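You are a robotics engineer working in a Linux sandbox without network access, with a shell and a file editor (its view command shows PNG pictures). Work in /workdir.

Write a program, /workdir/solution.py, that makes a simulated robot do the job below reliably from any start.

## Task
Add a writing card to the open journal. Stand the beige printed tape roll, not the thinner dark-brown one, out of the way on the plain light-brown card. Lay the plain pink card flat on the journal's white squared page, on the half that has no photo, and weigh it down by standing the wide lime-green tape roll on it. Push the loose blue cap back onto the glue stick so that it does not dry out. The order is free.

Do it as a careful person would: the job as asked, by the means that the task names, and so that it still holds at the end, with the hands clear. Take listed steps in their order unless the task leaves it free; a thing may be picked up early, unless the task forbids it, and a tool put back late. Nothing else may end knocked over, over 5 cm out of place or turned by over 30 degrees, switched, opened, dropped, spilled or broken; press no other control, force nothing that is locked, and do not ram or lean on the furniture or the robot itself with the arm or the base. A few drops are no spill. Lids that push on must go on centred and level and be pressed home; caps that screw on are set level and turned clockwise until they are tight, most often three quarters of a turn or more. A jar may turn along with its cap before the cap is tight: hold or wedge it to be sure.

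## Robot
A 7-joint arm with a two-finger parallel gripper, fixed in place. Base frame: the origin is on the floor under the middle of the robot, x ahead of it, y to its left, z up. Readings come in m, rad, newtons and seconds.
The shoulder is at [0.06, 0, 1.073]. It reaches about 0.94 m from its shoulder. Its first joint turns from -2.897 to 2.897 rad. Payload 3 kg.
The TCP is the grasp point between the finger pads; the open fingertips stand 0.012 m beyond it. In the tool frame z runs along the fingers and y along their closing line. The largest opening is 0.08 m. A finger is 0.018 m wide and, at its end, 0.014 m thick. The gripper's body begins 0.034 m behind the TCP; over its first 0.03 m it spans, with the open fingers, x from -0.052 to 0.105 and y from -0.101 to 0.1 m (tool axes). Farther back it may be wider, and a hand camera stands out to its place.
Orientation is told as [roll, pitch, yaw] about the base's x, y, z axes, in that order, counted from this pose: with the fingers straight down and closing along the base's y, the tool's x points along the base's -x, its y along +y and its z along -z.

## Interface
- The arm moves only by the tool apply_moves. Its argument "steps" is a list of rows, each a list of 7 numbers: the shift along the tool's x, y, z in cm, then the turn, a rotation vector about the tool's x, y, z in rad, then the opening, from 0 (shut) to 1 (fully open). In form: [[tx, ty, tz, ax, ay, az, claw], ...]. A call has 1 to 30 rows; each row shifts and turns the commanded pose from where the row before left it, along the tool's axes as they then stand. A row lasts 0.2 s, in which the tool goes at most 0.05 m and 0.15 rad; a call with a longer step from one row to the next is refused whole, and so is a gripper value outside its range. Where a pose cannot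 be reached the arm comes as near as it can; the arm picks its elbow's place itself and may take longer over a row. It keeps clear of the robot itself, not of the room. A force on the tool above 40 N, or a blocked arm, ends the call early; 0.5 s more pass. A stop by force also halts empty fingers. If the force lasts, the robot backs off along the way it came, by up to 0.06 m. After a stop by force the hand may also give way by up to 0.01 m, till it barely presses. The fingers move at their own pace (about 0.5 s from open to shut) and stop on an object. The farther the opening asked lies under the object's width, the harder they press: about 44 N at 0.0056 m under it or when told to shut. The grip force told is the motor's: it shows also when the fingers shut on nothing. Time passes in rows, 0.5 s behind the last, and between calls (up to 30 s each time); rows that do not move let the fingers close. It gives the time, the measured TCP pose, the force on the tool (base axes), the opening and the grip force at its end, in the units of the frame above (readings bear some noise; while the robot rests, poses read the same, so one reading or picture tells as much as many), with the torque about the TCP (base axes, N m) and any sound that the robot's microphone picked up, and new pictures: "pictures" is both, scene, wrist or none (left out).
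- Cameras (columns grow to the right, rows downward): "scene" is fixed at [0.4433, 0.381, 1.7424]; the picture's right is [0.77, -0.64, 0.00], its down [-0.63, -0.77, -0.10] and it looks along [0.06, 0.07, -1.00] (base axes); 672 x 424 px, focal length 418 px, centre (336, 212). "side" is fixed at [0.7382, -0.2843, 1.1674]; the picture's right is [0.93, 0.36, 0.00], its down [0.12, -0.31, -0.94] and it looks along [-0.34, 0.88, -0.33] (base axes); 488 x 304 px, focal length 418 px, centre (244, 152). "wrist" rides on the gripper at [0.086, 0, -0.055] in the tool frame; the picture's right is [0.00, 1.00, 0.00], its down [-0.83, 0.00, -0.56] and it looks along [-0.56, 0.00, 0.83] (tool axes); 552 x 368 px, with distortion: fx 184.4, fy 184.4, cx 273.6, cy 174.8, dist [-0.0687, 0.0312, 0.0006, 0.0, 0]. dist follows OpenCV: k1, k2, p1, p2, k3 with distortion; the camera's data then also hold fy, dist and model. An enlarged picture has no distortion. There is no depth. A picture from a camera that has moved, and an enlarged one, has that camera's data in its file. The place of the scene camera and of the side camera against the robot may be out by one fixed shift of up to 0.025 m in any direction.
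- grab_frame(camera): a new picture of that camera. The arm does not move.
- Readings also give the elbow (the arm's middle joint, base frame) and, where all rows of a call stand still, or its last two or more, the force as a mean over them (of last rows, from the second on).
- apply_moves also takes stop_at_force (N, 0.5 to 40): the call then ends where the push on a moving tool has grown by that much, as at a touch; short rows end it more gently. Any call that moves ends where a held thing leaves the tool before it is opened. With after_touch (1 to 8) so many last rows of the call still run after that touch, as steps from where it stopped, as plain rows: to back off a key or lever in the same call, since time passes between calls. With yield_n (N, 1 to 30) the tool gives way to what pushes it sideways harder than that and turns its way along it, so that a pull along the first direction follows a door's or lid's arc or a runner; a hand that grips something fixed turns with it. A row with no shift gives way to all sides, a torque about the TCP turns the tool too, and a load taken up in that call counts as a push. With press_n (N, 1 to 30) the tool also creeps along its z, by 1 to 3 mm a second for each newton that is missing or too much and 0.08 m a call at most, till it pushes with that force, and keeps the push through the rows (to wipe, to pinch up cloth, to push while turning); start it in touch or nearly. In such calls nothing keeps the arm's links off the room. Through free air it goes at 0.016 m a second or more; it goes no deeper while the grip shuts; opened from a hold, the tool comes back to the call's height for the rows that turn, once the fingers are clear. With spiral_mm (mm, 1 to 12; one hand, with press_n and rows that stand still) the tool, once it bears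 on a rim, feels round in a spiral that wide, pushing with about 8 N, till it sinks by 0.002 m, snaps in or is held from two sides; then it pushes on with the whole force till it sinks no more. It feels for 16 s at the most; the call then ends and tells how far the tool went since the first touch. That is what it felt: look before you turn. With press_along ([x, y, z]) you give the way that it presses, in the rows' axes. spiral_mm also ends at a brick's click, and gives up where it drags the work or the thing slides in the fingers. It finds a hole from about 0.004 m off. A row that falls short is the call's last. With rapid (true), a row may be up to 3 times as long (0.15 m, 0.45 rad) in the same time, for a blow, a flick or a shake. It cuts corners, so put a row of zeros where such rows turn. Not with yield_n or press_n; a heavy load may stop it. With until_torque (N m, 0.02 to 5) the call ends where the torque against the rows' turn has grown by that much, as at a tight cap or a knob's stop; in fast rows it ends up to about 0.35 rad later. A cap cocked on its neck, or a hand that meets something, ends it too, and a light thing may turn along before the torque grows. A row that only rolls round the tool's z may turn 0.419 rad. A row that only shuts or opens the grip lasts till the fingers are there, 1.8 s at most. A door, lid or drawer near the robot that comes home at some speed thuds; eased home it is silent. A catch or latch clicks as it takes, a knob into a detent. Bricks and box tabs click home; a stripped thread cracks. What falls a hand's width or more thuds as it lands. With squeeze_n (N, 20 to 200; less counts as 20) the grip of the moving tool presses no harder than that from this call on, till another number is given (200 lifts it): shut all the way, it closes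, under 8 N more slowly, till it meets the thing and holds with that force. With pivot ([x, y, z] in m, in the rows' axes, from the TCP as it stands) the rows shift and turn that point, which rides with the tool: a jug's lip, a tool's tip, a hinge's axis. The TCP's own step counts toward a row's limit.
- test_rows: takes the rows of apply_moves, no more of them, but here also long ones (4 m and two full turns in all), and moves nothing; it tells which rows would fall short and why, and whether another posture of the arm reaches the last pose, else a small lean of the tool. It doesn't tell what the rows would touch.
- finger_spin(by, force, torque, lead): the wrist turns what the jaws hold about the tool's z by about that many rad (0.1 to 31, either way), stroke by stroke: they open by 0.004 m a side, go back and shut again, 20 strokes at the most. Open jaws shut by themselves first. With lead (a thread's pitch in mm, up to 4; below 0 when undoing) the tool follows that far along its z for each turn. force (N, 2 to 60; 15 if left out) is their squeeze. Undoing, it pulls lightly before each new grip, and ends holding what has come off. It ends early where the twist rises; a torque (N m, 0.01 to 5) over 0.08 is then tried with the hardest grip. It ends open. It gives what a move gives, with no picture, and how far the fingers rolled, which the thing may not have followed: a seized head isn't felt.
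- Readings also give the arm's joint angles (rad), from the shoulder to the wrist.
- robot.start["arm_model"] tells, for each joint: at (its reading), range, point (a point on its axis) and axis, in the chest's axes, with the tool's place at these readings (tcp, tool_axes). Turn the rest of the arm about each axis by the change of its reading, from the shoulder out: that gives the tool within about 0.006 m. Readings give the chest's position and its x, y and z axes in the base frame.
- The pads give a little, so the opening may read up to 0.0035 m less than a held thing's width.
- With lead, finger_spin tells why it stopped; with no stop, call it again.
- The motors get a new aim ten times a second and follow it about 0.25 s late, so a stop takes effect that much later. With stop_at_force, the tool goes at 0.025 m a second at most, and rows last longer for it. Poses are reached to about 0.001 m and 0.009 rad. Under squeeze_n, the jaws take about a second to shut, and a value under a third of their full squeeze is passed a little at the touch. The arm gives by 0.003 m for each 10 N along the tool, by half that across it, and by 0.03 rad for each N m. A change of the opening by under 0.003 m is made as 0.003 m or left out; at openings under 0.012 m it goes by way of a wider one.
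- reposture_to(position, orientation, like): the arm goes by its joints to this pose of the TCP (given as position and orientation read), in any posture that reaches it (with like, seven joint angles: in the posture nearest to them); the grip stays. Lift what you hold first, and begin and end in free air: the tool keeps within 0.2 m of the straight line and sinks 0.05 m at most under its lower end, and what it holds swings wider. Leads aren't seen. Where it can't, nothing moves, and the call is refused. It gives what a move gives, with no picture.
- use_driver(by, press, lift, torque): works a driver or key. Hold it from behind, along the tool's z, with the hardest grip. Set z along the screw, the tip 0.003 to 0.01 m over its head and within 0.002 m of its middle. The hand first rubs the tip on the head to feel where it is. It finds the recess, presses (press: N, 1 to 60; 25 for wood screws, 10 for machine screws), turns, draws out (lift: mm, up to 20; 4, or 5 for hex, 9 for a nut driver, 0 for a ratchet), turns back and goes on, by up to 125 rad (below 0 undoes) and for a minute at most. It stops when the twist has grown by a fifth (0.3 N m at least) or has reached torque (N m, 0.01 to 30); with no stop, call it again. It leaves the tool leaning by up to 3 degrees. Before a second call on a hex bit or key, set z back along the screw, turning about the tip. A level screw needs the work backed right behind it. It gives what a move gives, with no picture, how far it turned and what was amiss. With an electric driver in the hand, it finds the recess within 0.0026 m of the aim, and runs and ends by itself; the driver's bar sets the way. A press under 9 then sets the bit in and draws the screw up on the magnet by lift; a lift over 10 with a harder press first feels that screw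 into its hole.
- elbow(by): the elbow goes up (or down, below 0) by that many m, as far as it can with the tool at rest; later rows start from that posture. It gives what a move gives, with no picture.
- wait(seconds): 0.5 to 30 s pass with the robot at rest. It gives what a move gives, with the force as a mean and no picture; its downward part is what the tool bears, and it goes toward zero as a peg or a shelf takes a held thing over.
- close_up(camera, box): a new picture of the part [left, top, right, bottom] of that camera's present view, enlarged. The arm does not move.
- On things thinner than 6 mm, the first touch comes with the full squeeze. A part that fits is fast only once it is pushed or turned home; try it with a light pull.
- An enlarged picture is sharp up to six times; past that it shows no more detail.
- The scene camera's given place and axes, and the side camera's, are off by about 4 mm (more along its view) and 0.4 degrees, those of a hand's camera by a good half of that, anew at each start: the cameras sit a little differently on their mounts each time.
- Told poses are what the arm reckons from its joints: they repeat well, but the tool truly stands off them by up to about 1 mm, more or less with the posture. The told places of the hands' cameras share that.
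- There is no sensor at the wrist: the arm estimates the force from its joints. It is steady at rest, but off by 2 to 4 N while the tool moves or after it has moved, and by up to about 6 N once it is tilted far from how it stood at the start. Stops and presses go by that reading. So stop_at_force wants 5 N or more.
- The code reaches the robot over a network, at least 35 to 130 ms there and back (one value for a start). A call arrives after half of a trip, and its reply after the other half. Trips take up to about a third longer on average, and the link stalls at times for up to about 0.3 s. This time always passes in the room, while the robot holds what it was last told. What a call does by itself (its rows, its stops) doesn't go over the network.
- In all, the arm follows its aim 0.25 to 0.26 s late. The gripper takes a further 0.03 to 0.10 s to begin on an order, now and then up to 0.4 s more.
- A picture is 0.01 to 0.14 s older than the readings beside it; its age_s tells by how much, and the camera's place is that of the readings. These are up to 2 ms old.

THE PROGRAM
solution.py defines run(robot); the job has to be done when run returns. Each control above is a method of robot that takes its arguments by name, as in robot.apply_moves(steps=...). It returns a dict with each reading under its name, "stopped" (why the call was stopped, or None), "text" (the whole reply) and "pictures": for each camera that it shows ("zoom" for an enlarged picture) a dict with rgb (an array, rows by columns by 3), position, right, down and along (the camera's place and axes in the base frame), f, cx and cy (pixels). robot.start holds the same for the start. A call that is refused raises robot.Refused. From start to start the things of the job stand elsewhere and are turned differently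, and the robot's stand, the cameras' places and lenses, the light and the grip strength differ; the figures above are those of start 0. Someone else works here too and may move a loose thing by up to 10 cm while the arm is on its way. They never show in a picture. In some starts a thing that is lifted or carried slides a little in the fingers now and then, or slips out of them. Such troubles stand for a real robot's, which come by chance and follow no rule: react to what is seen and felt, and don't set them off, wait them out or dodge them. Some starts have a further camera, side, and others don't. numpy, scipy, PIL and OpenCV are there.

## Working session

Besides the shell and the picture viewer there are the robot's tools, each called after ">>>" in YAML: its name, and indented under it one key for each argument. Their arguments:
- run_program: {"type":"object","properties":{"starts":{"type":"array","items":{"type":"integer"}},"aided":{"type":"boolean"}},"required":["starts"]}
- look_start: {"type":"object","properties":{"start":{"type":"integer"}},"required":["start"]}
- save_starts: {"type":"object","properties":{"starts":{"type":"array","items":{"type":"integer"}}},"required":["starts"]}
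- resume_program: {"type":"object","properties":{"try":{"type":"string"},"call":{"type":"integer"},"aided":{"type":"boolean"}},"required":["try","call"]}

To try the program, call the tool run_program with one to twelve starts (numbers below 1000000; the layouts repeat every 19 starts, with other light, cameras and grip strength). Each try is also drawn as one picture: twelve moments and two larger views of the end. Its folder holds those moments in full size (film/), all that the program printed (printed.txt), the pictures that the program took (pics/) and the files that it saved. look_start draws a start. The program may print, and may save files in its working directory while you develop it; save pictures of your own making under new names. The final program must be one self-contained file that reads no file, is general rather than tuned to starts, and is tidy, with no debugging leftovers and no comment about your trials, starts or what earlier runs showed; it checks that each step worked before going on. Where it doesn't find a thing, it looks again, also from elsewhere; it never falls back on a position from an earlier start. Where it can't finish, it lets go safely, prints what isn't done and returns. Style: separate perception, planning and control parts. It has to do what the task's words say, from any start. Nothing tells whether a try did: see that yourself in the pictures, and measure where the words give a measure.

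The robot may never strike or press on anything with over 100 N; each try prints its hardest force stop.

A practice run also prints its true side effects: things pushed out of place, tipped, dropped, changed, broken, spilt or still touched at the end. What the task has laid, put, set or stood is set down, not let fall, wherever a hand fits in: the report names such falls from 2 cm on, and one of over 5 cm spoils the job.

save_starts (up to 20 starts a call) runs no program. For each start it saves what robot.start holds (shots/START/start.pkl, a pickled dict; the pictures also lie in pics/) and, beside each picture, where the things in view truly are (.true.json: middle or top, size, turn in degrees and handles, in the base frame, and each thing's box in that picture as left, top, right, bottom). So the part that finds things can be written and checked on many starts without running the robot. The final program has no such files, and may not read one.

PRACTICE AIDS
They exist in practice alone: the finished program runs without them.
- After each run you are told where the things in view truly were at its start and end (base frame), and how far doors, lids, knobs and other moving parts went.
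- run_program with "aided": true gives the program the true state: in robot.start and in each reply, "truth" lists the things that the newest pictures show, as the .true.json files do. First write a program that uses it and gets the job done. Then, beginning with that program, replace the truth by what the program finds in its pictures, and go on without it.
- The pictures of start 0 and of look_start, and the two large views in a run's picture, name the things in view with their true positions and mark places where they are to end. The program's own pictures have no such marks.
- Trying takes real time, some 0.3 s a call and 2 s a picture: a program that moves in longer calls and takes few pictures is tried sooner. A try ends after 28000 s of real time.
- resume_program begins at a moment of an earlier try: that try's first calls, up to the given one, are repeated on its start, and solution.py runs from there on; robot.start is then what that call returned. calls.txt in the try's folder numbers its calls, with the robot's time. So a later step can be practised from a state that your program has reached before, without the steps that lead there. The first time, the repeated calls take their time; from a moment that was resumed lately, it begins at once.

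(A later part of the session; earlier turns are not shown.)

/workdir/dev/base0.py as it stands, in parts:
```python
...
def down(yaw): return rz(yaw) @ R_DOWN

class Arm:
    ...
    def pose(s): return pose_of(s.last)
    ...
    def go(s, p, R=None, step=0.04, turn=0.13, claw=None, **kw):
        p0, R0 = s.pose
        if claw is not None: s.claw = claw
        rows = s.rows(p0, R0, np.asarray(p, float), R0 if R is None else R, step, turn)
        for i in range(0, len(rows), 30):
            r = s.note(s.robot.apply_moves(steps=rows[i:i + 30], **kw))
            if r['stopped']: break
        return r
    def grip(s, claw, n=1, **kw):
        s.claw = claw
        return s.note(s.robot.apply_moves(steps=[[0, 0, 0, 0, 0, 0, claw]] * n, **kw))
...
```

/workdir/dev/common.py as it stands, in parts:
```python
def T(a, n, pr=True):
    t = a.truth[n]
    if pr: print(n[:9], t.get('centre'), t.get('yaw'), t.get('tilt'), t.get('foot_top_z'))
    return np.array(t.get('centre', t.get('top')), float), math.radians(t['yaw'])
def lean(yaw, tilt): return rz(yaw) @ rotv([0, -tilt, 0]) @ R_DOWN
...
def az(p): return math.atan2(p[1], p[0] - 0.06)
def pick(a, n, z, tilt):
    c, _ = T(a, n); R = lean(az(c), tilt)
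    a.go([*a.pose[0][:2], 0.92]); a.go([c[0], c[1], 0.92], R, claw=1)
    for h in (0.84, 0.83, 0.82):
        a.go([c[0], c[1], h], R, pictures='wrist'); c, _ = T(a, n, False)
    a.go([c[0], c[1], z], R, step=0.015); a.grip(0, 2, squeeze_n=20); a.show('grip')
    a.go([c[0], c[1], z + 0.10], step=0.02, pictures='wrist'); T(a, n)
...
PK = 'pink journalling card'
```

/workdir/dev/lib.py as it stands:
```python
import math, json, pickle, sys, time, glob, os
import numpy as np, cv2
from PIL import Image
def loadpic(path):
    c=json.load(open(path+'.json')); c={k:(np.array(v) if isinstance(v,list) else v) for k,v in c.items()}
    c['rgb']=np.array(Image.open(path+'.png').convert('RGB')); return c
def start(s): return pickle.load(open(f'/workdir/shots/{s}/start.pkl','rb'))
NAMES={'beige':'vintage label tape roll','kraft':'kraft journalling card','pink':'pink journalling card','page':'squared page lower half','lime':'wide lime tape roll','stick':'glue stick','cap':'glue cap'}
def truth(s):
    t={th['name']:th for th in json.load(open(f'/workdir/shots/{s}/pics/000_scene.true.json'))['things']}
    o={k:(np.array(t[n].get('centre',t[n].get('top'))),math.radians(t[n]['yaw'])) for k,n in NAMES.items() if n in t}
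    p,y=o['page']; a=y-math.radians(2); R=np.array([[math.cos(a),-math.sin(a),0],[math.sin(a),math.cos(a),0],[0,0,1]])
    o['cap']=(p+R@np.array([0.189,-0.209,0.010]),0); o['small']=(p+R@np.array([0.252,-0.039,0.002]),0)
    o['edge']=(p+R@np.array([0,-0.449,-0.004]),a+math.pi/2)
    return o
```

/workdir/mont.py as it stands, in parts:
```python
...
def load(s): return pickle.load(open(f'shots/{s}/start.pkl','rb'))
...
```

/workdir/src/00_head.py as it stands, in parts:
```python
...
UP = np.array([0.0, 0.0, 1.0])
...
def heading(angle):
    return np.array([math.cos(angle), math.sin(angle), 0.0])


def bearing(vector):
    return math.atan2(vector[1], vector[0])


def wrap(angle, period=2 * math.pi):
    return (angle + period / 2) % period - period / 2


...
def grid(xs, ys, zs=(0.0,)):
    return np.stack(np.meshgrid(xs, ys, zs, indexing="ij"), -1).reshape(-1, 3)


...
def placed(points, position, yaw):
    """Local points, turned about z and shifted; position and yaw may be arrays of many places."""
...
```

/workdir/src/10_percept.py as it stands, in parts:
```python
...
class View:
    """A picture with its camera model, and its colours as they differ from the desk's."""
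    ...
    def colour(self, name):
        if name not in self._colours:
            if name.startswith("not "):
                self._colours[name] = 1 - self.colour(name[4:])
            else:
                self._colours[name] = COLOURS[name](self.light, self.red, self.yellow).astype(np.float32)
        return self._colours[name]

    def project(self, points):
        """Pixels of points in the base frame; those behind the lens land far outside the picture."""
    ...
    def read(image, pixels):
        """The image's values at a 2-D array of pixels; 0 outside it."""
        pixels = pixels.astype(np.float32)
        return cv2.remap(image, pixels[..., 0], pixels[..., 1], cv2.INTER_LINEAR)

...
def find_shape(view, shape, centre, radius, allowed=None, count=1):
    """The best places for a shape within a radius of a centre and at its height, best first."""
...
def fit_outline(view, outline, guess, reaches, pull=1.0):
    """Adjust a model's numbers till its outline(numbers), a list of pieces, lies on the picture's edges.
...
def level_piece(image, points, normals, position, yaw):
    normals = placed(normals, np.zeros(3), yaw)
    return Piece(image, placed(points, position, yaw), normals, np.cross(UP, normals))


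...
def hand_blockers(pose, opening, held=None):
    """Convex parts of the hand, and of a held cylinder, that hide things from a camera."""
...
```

View /workdir/view/out.png

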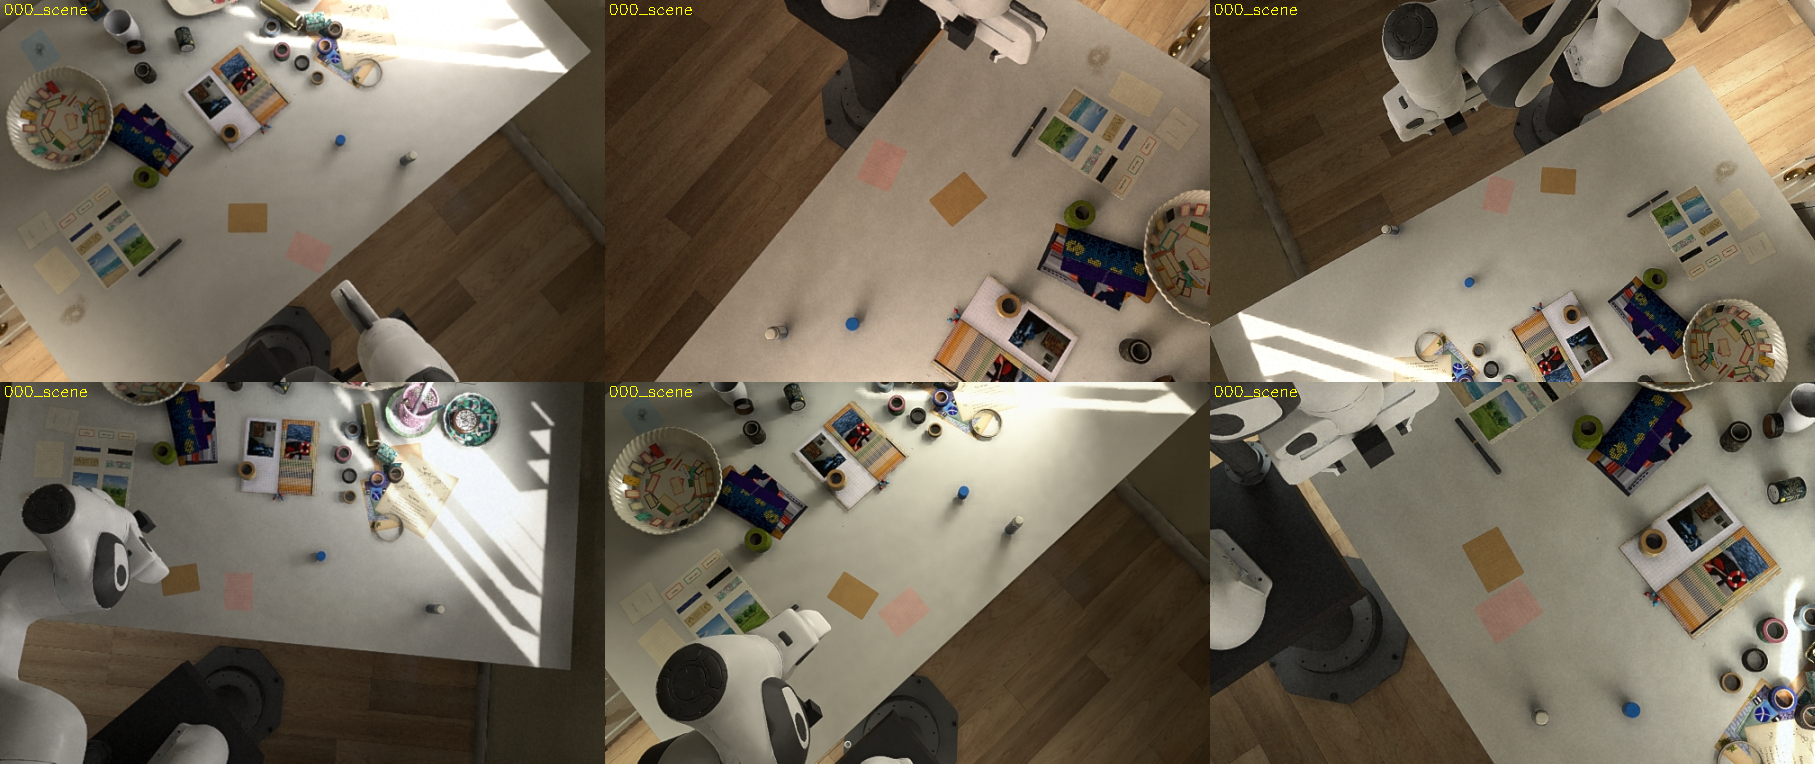

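View /workdir/view/out2.png

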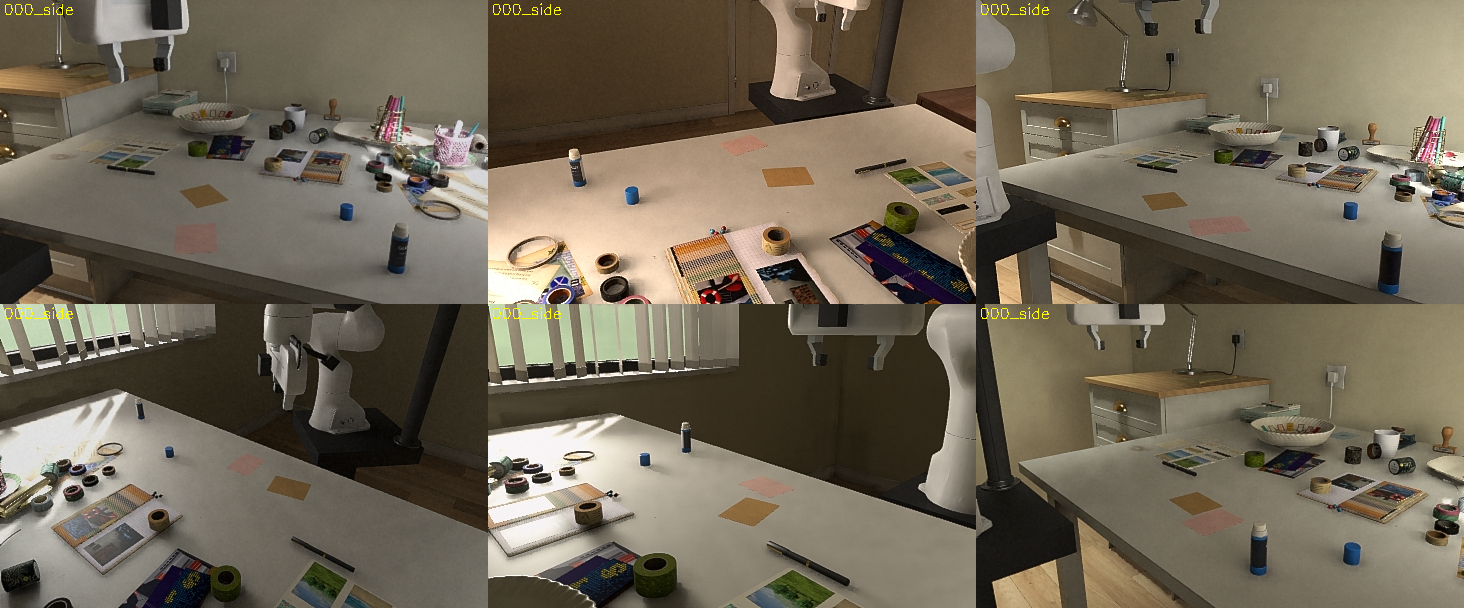

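View /workdir/view/out3.png

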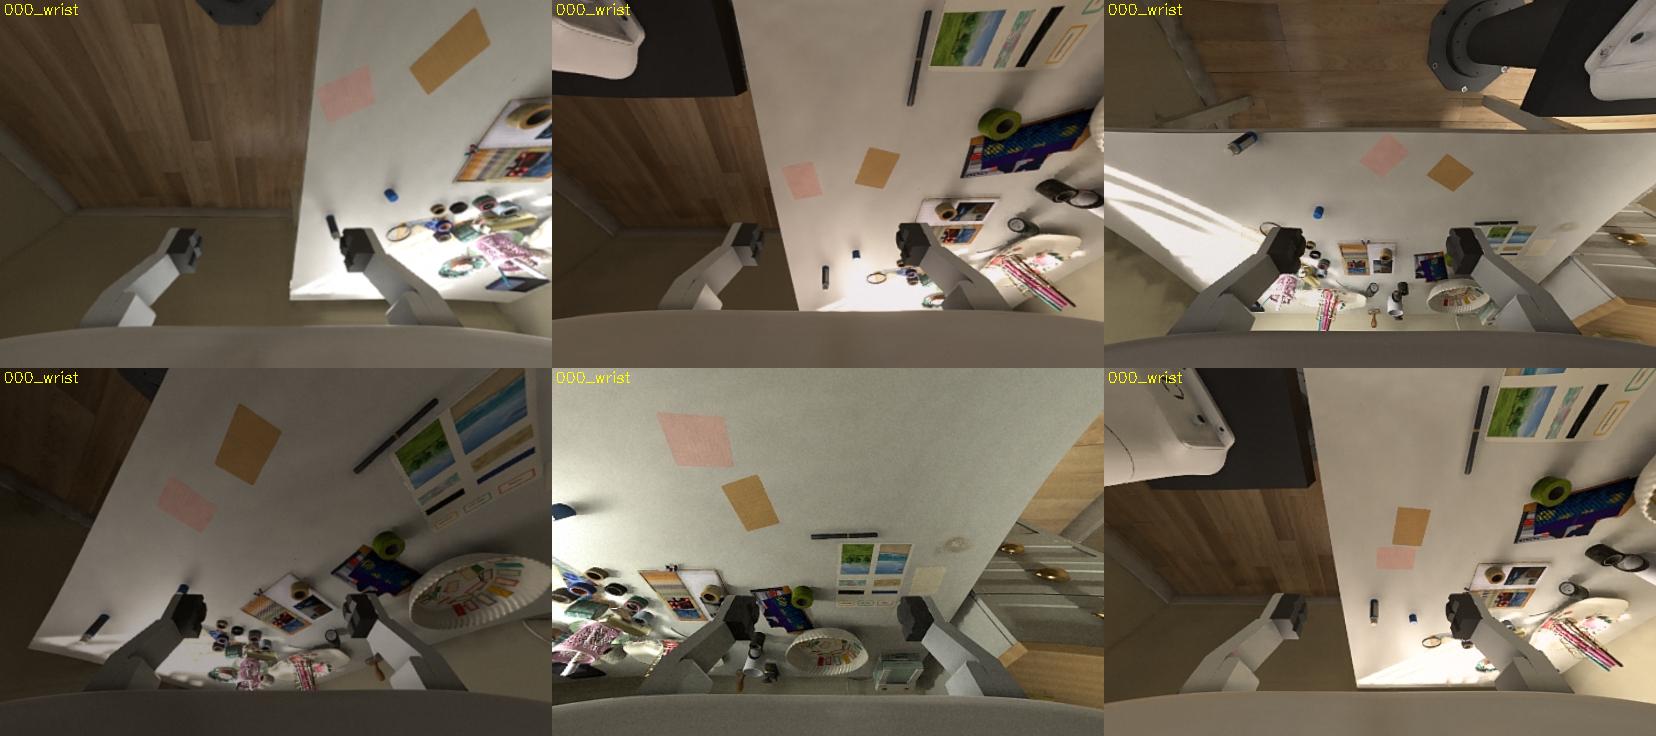

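```bash
cd /workdir/dev && cat > t9.py <<'E'
from lib import *
exec(open('../src/00_head.py').read())
np.set_printoptions(precision=3,suppress=True,linewidth=190)
for s in range(19):
    t=truth(s); p,a=t['edge']; n=heading(a); e=np.cross(n,UP)
    p0=n*(p@n)
    f=lambda q:np.array([(q-p0)@e,(q-p0)@n])
    print(s,'edge dir',round(math.degrees(a)),'dist %.3f'%(p@n),'pink',f(t['pink'][0]),round(math.degrees(wrap(t['pink'][1]-a+math.pi/2,math.pi))),'kraft',f(t['kraft'][0]),'stick',f(t['stick'][0]),'page',f(t['page'][0]),'beige',(t['beige'][0]-t['page'][0])@e*1000//1,(t['beige'][0]-t['page'][0])@n*1000//1,'tcp',f(np.array(start(s)['position'])), round(start(s)['position'][2],2))
d=start(0); print(d.keys()); print(d['arm_model'])
E
python3 t9.py; cat ../shots/0/pics/000_scene.true.json | head -c 1500
```

```text
0 edge dir 90 dist 0.250 pink [0.413 0.068] 26 kraft [0.346 0.236] stick [0.759 0.093] page [0.471 0.449] beige -22.0 -15.0 tcp [ 0.426 -0.078] 1.08
1 edge dir 90 dist 0.250 pink [0.363 0.083] -77 kraft [0.327 0.259] stick [0.757 0.137] page [0.471 0.449] beige -20.0 14.0 tcp [0.181 0.143] 1.06
2 edge dir 0 dist 0.200 pink [0.472 0.064] -42 kraft [0.299 0.113] stick [0.78  0.009] page [0.471 0.449] beige -13.0 0.0 tcp [ 0.49  -0.067] 1.09
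3 edge dir 45 dist 0.351 pink [0.097 0.125] 5 kraft [-0.065  0.141] stick [0.617 0.127] page [0.121 0.449] beige -32.0 3.0 tcp [-0.064  0.206] 1.03
4 edge dir 90 dist 0.250 pink [0.44  0.156] -26 kraft [0.322 0.214] stick [0.726 0.041] page [0.471 0.449] beige 14.0 0.0 tcp [0.382 0.127] 1.1
5 edge dir 90 dist 0.250 pink [0.383 0.139] 48 kraft [0.241 0.239] stick [0.632 0.028] page [0.421 0.449] beige -10.0 9.0 tcp [0.238 0.16 ] 1.07
6 edge dir 0 dist 0.200 pink [0.307 0.12 ] 87 kraft [0.242 0.231] stick [0.636 0.096] page [0.421 0.449] beige -22.0 22.0 tcp [0.096 0.179] 1.03
7 edge dir 0 dist 0.200 pink [0.545 0.142] 51 kraft [0.337 0.162] stick [0.613 0.043] page [0.471 0.449] beige -16.0 18.0 tcp [0.016 0.273] 1.02
8 edge dir 0 dist 0.200 pink [0.492 0.148] -17 kraft [0.295 0.231] stick [0.621 0.053] page [0.471 0.449] beige 8.0 -5.0 tcp [ 0.435 -0.113] 1.06
9 edge dir 45 dist 0.350 pink [0.008 0.104] -49 kraft [-0.162  0.134] stick [0.495 0.056] page [0.021 0.449] beige 11.0 14.0 tcp [0.077 0.068] 1.1
10 edge dir 90 dist 0.250 pink [0.415 0.095] -33 kraft [0.286 0.208] stick [0.579 0.073] page [0.471 0.449] beige 9.0 -21.0 tcp [ 0.44  -0.024] 1.1
11 edge dir 90 dist 0.250 pink [0.354 0.129] -8 kraft [0.243 0.198] stick [0.725 0.036] page [0.421 0.449] beige 19.0 -20.0 tcp [ 0.477 -0.074] 1.04
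12 edge dir 90 dist 0.250 pink [0.352 0.167] -1 kraft [0.258 0.197] stick [0.53  0.107] page [0.421 0.449] beige -21.0 -2.0 tcp [0.126 0.117] 1.08
13 edge dir 0 dist 0.250 pink [0.337 0.064] -32 kraft [0.197 0.19 ] stick [0.423 0.154] page [0.371 0.449] beige -23.0 -11.0 tcp [0.303 0.157] 1.06
14 edge dir 0 dist 0.200 pink [0.284 0.107] -8 kraft [0.229 0.25 ] stick [0.561 0.044] page [0.371 0.449] beige -25.0 1.0 tcp [0.403 0.023] 1.1
15 edge dir 90 dist 0.250 pink [0.338 0.07 ] -56 kraft [0.216 0.142] stick [0.508 0.156] page [0.371 0.449] beige -25.0 7.0 tcp [ 0.387 -0.126] 1.04
16 edge dir 90 dist 0.250 pink [0.36  0.083] 8 kraft [0.247 0.122] stick [0.708 0.088] page [0.421 0.449] beige 6.0 3.0 tcp [0.404 0.018] 1.1
17 edge dir 0 dist 0.200 pink [0.461 0.062] -89 kraft [0.303 0.15 ] stick [0.764 0.054] page [0.471 0.449] beige 7.0 -10.0 tcp [ 0.406 -0.178] 1.06
18 edge dir 90 dist 0.250 pink [0.407 0.199] -21 kraft [0.282 0.247] stick [0.758 0.097] page [0.421 0.449] beige -23.0 -5.0 tcp [-0.012  0.229] 1.05
dict_keys(['stopped', 'text', 'clock', 'position', 'orientation', 'contact_force', 'moment', 'grip_width', 'finger_force', 'joint angles', 'elbow', 'chest position', 'chest axes', 'pictures', 'arm_model'])
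{'at': [0.43668, -0.44506, 0.00157, 2.50106, 0.00087, 1.08594, 0.43843], 'range': [[-2.86234, 2.86234], [-1.72788, 1.72788], [-2.86234, 2.86234], [0.10472, 3.03687], [-2.86234, 2.86234], [-0.57596, 3.12414], [-3.64774, 2.07694]], 'point': [[0.06, 0.0, 0.0], [0.06, 0.0, 0.0], [-0.0633, -0.0575, 0.2852], [0.0042, -0.0259, 0.3207], [0.3466, 0.1344, 0.2146], [0.3466, 0.1344, 0.2146], [0.4263, 0.1717, 0.1075]], 'axis': [[0.0, 0.0, 1.0], [-0.423, 0.9062, 0.0], [-0.39, -0.1821, 0.9026], [-0.4242, 0.9055, -0.0007], [0.8011, 0.375, -0.4665], [-0.4239, 0.9057, 0.0], [-0.0005, -0.0002, -1.0]], 'slides': [False, False, False, False, False, False, False], 'tcp': [0.4262, 0.1717, 0.0075], 'tool_axes': [[-1.0, 0.0007, 0.0005], [0.0007, 1.0, -0.0002], [-0.0005, -0.0002, -1.0]]}
{"time_s": 0.0, "things": [{"name": "vintage label tape roll", "centre": [0.449, 0.684, 0.767], "size": [0.046, 0.046, 0.025], "yaw": -25.0, "tilt": 0, "foot_top_z": [0.754, 0.779], "box": [245, 138, 267, 159]}, {"name": "kraft journalling card", "centre": [0.346, 0.486, 0.75], "size": [0.076, 0.102, 0.0], "yaw": 51.0, "tilt": 0, "foot_top_z": [0.75, 0.75], "box": [253, 226, 297, 259]}, {"name": "pink journalling card", "centre": [0.413, 0.318, 0.75], "size": [0.076, 0.102, 0.0], "yaw": -154.0, "tilt": 0, "foot_top_z": [0.75, 0.75], "box": [317, 257, 369, 304]}, {"name": "squared page lower half", "top": [0.471, 0.699, 0.754], "size": [0.09, 0.094], "yaw": 2.0}, {"name": "wide lime tape roll", "centre": [0.209, 0.731, 0.766], "size": [0.055, 0.055, 0.032], "yaw": 157.0, "tilt": 0, "foot_top_z": [0.75, 0.783], "box": [148, 185, 177, 210]}, {"name": "glue stick", "centre": [0.759, 0.343, 0.79], "size": [0.026, 0.026, 0.081], "yaw": 45.0, "tilt": 0, "foot_top_z": [0.75, 0.831], "box": [444, 168, 463, 184]}]}
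```

```bash
cd /workdir/dev && cat > e7.py <<'E'
GS, GC = 'glue stick', 'glue cap'; PK = 'pink journalling card'
def wrap(a, p): return (a + p / 2) % p - p / 2
def slide(a, rel, claw, d, dyaw, press=12, step=0.003):
    for h in (0.80, 0.79, 0.772):
        c, y = T(a, PK, False); ty = wrap(y + rel - az(c) + dyaw / 2 - 0.3, math.pi) + az(c) - dyaw / 2 + 0.3
        a.go([c[0], c[1], h], down(ty), claw=claw, pictures='wrist')
    c, y = T(a, PK, False)
    a.go([c[0], c[1], 0.755], step=0.001, stop_at_force=5); p0, R0 = a.pose
    a.grip(claw, 3, press_n=press)
    n = 0
    for i in range(4):
        p = a.pose[0]; r = a.go([c[0] + d[0], c[1] + d[1], p[2]], down(ty + dyaw), step=step, turn=0.06, press_n=press)
        if not r['stopped']: break
        print('  stop', r['stopped'][:70]); n += 1
        break
    p1, R1 = a.pose
    a.go(a.pose[0] + [0, 0, 0.04], pictures='wrist'); c2, y2 = T(a, PK, False)
    print('rel %.1f claw %.2f F %d' % (rel, claw, press), 'tool', ((p1 - p0)[:2] * 1000).round(), round(math.degrees(Rot.from_matrix(R1 @ R0.T).as_rotvec()[2])), 'card', ((c2 - c)[:2] * 1000).round(), round(math.degrees(wrap(y2 - y, 2 * math.pi))), a.truth[PK]['tilt'])
def run(robot):
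    a = Arm(robot); a.go([*a.pose[0][:2], 0.95]); c, y = T(a, PK)
    if c[0] < 0.42:
        pick(a, GC, 0.77, 0.15) if a.truth.setdefault(GC, dict(centre=[0.66, 0.49, 0.764], yaw=0)) else 0
        g, _ = T(a, GS); R = lean(az(g), 0.15)
        a.go([g[0], g[1], 0.88], R, pictures='wrist')
        for off in (0.005, 0.004, 0.003, 0.002, 0.0015, 0.001):
            for k in range(2):
                g, _ = T(a, GS, False); c, _ = T(a, GC, False); p = a.pose[0]
                a.go([p[0] + g[0] - c[0], p[1] + g[1] - c[1] + off, 0.857], R, pictures='wrist')
            r = a.go(a.pose[0] + [0, 0, -0.026], R, step=0.001, stop_at_force=5, pictures='wrist')
            print(off, a.pose[0].round(4), a.last['contact_force'], a.truth[GS]['centre'], a.truth[GS]['tilt'], a.truth[GC]['centre'], a.truth[GC]['tilt'])
            if a.pose[0][2] < 0.84: break
            a.go([*a.pose[0][:2], 0.86], R, step=0.005, pictures='wrist')
        return
    a.go([c[0], c[1], 0.95])
    slide(a, 0, 0.75, (0.06, 0), 1.0); slide(a, 0, 0.75, (-0.12, 0), -1.0); slide(a, 0, 0.75, (0.12, 0), 1.0, 20)
    slide(a, 0, 0.75, (-0.06, 0), -1.0, 20); slide(a, math.pi / 2, 0.5, (0.06, 0), 0.6); slide(a, math.pi / 2, 0.5, (-0.12, 0), -0.6)
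    slide(a, 0, 0.75, (0.06, 0), 0.5, 12, 0.006)
    c, y = T(a, PK, False); slide(a, 0, 0.75, (0, 0.31 - c[1]), -wrap(y, math.pi))
    c, y = T(a, PK, False); slide(a, 0, 0.75, (0, 0.266 - c[1]), -wrap(y, math.pi)); T(a, PK)
E
cat base0.py common.py e7.py > ../solution.py
```

```text
(no output)
```

>>> run_program:
  starts: [0,4]
  aided: true

```text
start 0: the program ran to its end; ended at 43 s after 29 calls; force stops 0; side effects: glue stick/cap is still touched; picture: runs/014_start0/film.png
truly, at the start (base frame, m): vintage label tape roll middle [0.449, 0.684, 0.767], turned -25.0 degrees; kraft journalling card middle [0.346, 0.486, 0.75], turned 51.0 degrees; pink journalling card middle [0.413, 0.318, 0.75], turned -154.0 degrees; squared page lower half top [0.471, 0.699, 0.754], turned 2.0 degrees; wide lime tape roll middle [0.209, 0.731, 0.766], turned 157.0 degrees; glue stick middle [0.759, 0.343, 0.79], turned 45.0 degrees
truly, at the end (base frame, m): vintage label tape roll middle [0.449, 0.684, 0.767], turned -25.0 degrees; kraft journalling card middle [0.346, 0.486, 0.75], turned 51.0 degrees; pink journalling card middle [0.413, 0.318, 0.75], turned -154.0 degrees; squared page lower half top [0.471, 0.699, 0.754], turned 2.0 degrees; wide lime tape roll middle [0.209, 0.731, 0.766], turned 157.0 degrees; glue stick middle [0.759, 0.345, 0.791], turned 44.0 degrees; glue cap middle [0.76, 0.345, 0.83], turned -20.0 degrees; double-sided tape roll middle [0.838, 0.588, 0.754], turned -93.0 degrees; small kraft tape roll middle [0.723, 0.66, 0.756], turned -78.0 degrees; playground photo middle [0.808, 0.661, 0.751], its own corners [[0.78, 0.599, 0.751], [0.856, 0.613, 0.751], [0.835, 0.723, 0.751], [0.76, 0.709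, 0.751]], 100% lying open; botanical book page middle [0.828, 0.658, 0.75], its own corners [[0.79, 0.57, 0.75], [0.908, 0.605, 0.75], [0.866, 0.747, 0.75], [0.748, 0.712, 0.75]], 100% lying open; navy tape roll middle [0.794, 0.715, 0.757], turned 16.0 degrees; poem page middle [0.906, 0.685, 0.751], its own corners [[0.795, 0.633, 0.751], [0.935, 0.566, 0.75], [1.015, 0.737, 0.763], [0.878, 0.805, 0.75]], 100% lying open; black tape roll middle [0.717, 0.719, 0.756], turned -125.0 degrees; charcoal tape roll middle [0.842, 0.732, 0.761], turned 63.0 degrees; peach paper sheet middle [0.857, 0.734, 0.75], its own corners [[0.809, 0.635, 0.75], [0.942, 0.664, 0.75], [0.906, 0.833, 0.75], [0.772, 0.805, 0.75]], 100% lying open
truly, parts that move: bead page marker turns from -100 (shut) to 100 (open) degrees: 0.4 at the start, 0.4 to 0.4 on the way, 0.4 at the end; blue page turns from 0 (shut) to 180 (open) degrees: -0 at the start, -0 to -0 on the way, -0 at the end; bead page marker turns from -100 (shut) to 100 (open) degrees: 0.4 at the start, 0.4 to 0.4 on the way, 0.4 at the end; bead page marker turns from -100 (shut) to 100 (open) degrees: 0.4 at the start, 0.4 to 0.4 on the way, 0.4 at the end
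pink jour [0.413, 0.318, 0.75] -154.0 0 [0.75, 0.75]
glue cap [0.66, 0.49, 0.764] 0.0 0 [0.75, 0.778]
grip 12.5 [0.6606, 0.4898, 0.7703] [0.005, -0.145, 0.682] F [0.7, -1.6, 2.4] w 0.0263 17.4
glue cap [0.659, 0.489, 0.862] -6.0 0 [0.848, 0.876]
glue stic [0.759, 0.343, 0.79] 45.0 0 [0.75, 0.831]
0.005 [0.759  0.3487 0.8515] [-0.5, -1.4, 3.5] [0.759, 0.343, 0.791] 0 [0.759, 0.348, 0.845] 0
0.004 [0.7596 0.3487 0.8512] [0.7, -1.4, 4.9] [0.759, 0.343, 0.791] 0 [0.76, 0.348, 0.845] 0
0.003 [0.76   0.3469 0.8514] [0.5, -0.7, 3.1] [0.759, 0.343, 0.79] 0 [0.76, 0.346, 0.845] 0
0.002 [0.7602 0.3457 0.8512] [1.0, -2.0, 2.7] [0.759, 0.343, 0.791] 0 [0.76, 0.345, 0.845] 0
0.0015 [0.7596 0.3457 0.8369] [0.3, -1.4, 4.3] [0.759, 0.345, 0.791] 0 [0.76, 0.345, 0.83] 1

start 4: the program ran to its end; ended at 132 s after 69 calls; force stops 0; side effects: none; picture: runs/014_start4/film.png
truly, at the start (base frame, m): vintage label tape roll middle [0.485, 0.699, 0.767], turned 112.0 degrees; kraft journalling card middle [0.322, 0.464, 0.75], turned 156.0 degrees; pink journalling card middle [0.44, 0.406, 0.75], turned 154.0 degrees; squared page lower half top [0.471, 0.699, 0.754], turned 2.0 degrees; wide lime tape roll middle [0.209, 0.731, 0.766], turned 157.0 degrees; glue stick middle [0.726, 0.291, 0.79], turned -9.0 degrees; pen cap middle [0.16, 0.549, 0.756], turned 2.0 degrees; glue cap middle [0.66, 0.49, 0.764], turned 0.0 degrees
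truly, at the end (base frame, m): vintage label tape roll middle [0.485, 0.699, 0.767], turned 112.0 degrees; kraft journalling card middle [0.322, 0.464, 0.75], turned 156.0 degrees; pink journalling card middle [0.447, 0.269, 0.75], turned -180.0 degrees; squared page lower half top [0.471, 0.699, 0.754], turned 2.0 degrees; wide lime tape roll middle [0.209, 0.731, 0.766], turned 157.0 degrees; glue stick middle [0.726, 0.291, 0.79], turned -9.0 degrees; glue cap middle [0.66, 0.49, 0.764], turned 0.0 degrees; bead page marker middle [0.537, 0.643, 0.755], turned to 0.4 degrees (shut -100.0, open 100.0); pen cap middle [0.16, 0.549, 0.756], turned 2.0 degrees
truly, parts that move: bead page marker turns from -100 (shut) to 100 (open) degrees: 0.4 at the start, 0.4 to 0.4 on the way, 0.4 at the end; squared page turns from 0 (shut) to 180 (open) degrees: 180 at the start, 180 to 180 on the way, 180 at the end; journal front cover turns from 0 (shut) to 180 (open) degrees: 180 at the start, 180 to 180 on the way, 180 at the end; checked page turns from 0 (shut) to 180 (open) degrees: -0 at the start, -0 to -0 on the way, -0 at the end; tea-stained page turns from 0 (shut) to 180 (open) degrees: -0 at the start, -0 to -0 on the way, -0 at the end; blue page turns from 0 (shut) to 180 (open) degrees: -0 at the start, -0 to -0 on the way, -0 at the end; bead page marker turns from -100 (shut) to 100 (open) degrees: 0.4 at the start, 0.4 to 0.4 on the way, 0.4 at the end; bead page marker turns from -100 (shut) to 100 (open) degrees: 0.4 at the start, 0.4 to 0.4 on the way, 0.4 at the end
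pink jour [0.44, 0.406, 0.75] 154.0 0 [0.75, 0.75]
rel 0.0 claw 0.75 F 12 tool [61.  0.] 57 card [61.  1.] 57 0
rel 0.0 claw 0.75 F 12 tool [-117.    0.] -57 card [-118.    0.] -57 0
rel 0.0 claw 0.75 F 20 tool [118.   4.] 57 card [119.   3.] 57 0
rel 0.0 claw 0.75 F 20 tool [-55.   2.] -57 card [-56.   2.] -56 0
rel 1.6 claw 0.50 F 12 tool [58.  1.] 34 card [58.  0.] 34 0
rel 1.6 claw 0.50 F 12 tool [-118.    1.] -34 card [-115.    2.] -31 0
rel 0.0 claw 0.75 F 12 tool [60.  0.] 28 card [58. -1.] 25 0
rel 0.0 claw 0.75 F 12 tool [   1. -102.] -3 card [   1. -100.] -2 0
rel 0.0 claw 0.75 F 12 tool [ -0. -44.] 0 card [ -1. -44.] -1 0
pink jour [0.447, 0.269, 0.75] -180.0 0 [0.75, 0.75]
```

```bash
cd /workdir
cat > src/12_edge.py <<'E'


def find_desk_edge(view, desk):
    """The straight border, facing the robot, between the desk's colour and the floor's."""
    angles, distances, _ = grid(np.radians(np.arange(-180, 180, 2)), np.arange(0.1, 0.6, 0.01)).T
    feet = np.stack([distances * np.cos(angles), distances * np.sin(angles), desk + 0 * angles], -1)
    sides = [view.project(placed(grid([offset], np.linspace(-0.8, 0.8, 33)), feet, angles))
             for offset in (-0.015, 0.015, 0.05)]
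    outer, inner, farther = (view.read(view.colour("desk"), pixels) for pixels in sides)
    seen = view.read(view.clear, sides[0]) * view.read(view.clear, sides[1])
    best = (seen * (np.minimum(inner, farther) - outer)).sum(1).argmax()
    return Edge(feet[best], heading(angles[best]))


def fit_desk_edge(view, edge, near, span):
    """The edge, refined within a span to both sides of a point; the camera must be over the desk."""
    foot = near - ((near - edge.point) @ edge.inward) * edge.inward
    foot[2] = edge.point[2]
    points = grid([0.0], np.linspace(-span, span, 40))
    image = view.colour("desk") + 0.5 * view.light
    numbers, share = fit_outline(
        view, lambda n: [level_piece(image, points, 0 * points + [-1, 0, 0], foot + n[0] * edge.inward, n[1])],
        [0.0, bearing(edge.inward)], (0.045, 0.02, 0.008, 0.004))
    return Edge(foot + numbers[0] * edge.inward, heading(numbers[1])), share
E
cat > dev/t10.py <<'E'
from lib import *
for f in sorted(glob.glob('../src/[01]*.py')): exec(open(f).read())
np.set_printoptions(precision=2,suppress=True,linewidth=170)
E=[];W=[];S={}
for s in range(int(sys.argv[1]),int(sys.argv[2])):
    d=start(s); t=truth(s); p,a=t['edge']; n=heading(a)
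    pose=Pose(np.array(d['position']),Rotation.from_euler('xyz',d['orientation']).as_matrix()@FINGERS_DOWN)
    V={k:View(pic,blockers=hand_blockers(pose,0.08) if k=='wrist' else ()) for k,pic in d['pictures'].items()}
    e=find_desk_edge(V['scene'],0.75); c=t['pink'][0]; q=c-((c-p)@n)*n
    err=lambda e:((q-e.point)@e.inward*1000,math.degrees(wrap(bearing(e.inward)-a)))
    E.append(err(e))
    if abs(E[-1][0])>35 or abs(E[-1][1])>4: print(s,'edge',E[-1])
    if (V['wrist'].origin-p)@n>0.02:
        e2,sh=fit_desk_edge(V['wrist'],e,c,0.2); W.append((*err(e2),sh))
    allowed=lambda P:((P-e.point)@e.inward>-0.04)
    for k,v in V.items():
        f=find_shape(v,SHAPES['glue stick'],np.array([0.06,0,0.75]),0.95,allowed,4)
        good=[i for i,x in enumerate(f) if gap(x.position,t['stick'][0])<0.06]
        S.setdefault(k,[]).append((good[0] if good else 9, f[good[0]].score if good else 0, max([x.score for i,x in enumerate(f) if i not in good],default=0)))
E=np.array(E);W=np.array(W); print('edge',E.min(0),E.max(0)); print('wrist',W.min(0),np.median(W,0),W.max(0))
for k,v in S.items():
    v=np.array(v); print(k,''.join(str(int(x)) for x in v[:,0]),np.percentile(v[:,1],[10,50,90]),np.percentile(v[:,2],[50,90,100]))
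E
cd dev; (OMP_NUM_THREADS=1 python3 t10.py 0 40 > /tmp/a.txt 2>&1 &  OMP_NUM_THREADS=1 python3 t10.py 40 79 > /tmp/b.txt 2>&1; wait); cat /tmp/a.txt /tmp/b.txt
```

```text
12 edge (np.float64(4.836733807023948), 4.000000000000005)
20 edge (np.float64(-5.287387465926425), -4.000000000000005)
edge [-10.  -4.] [20.13  4.  ]
wrist [-10.    -0.45   0.  ] [-0.77 -0.03  0.86] [7.02 0.13 1.  ]
scene 9999019900999009009099100999909999999109 [0.   0.   0.37] [0.16 0.27 0.33]
wrist 0200009900002300009000211919010000000002 [0.   0.21 0.55] [0.14 0.25 0.3 ]
side 0000000001000900010000090009090000090000 [0.   0.67 0.98] [0.12 0.34 0.86]
edge [-20.  -2.] [20.  2.]
wrist [-2.42 -2.    0.  ] [ 1.32 -0.12  0.8 ] [10.  2.  1.]
scene 999301199999991009320209099990909090999 [0.   0.   0.39] [0.19 0.25 0.39]
wrist 002300900019901090900900990000000009039 [0.   0.18 0.52] [0.13 0.29 0.47]
side 009000000000000000101000002000009000000 [0.16 0.64 0.93] [0.12 0.36 0.67]
```

```bash
cd /workdir/dev && cat > t11.py <<'E'
from lib import *
ims=[]
for s in (1,2,3,6):
    log={e['tag']:e for e in pickle.load(open(f'../runs/013_start{s}/log.pkl','rb'))}
    for tag in ('stick_cap_zoom',): ims.append(log[tag]['pic']['rgb'])
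ims+= [log['cap_zoom']['pic']['rgb'],log['stick_zoom']['pic']['rgb']]
print([i.shape for i in ims])
Image.fromarray(np.vstack([np.hstack(ims[:3]),np.hstack(ims[3:])])).save('../view/out.png')
E
python3 t11.py
```

```text
[(372, 552, 3), (372, 552, 3), (372, 552, 3), (372, 552, 3), (372, 552, 3), (372, 552, 3)]
```

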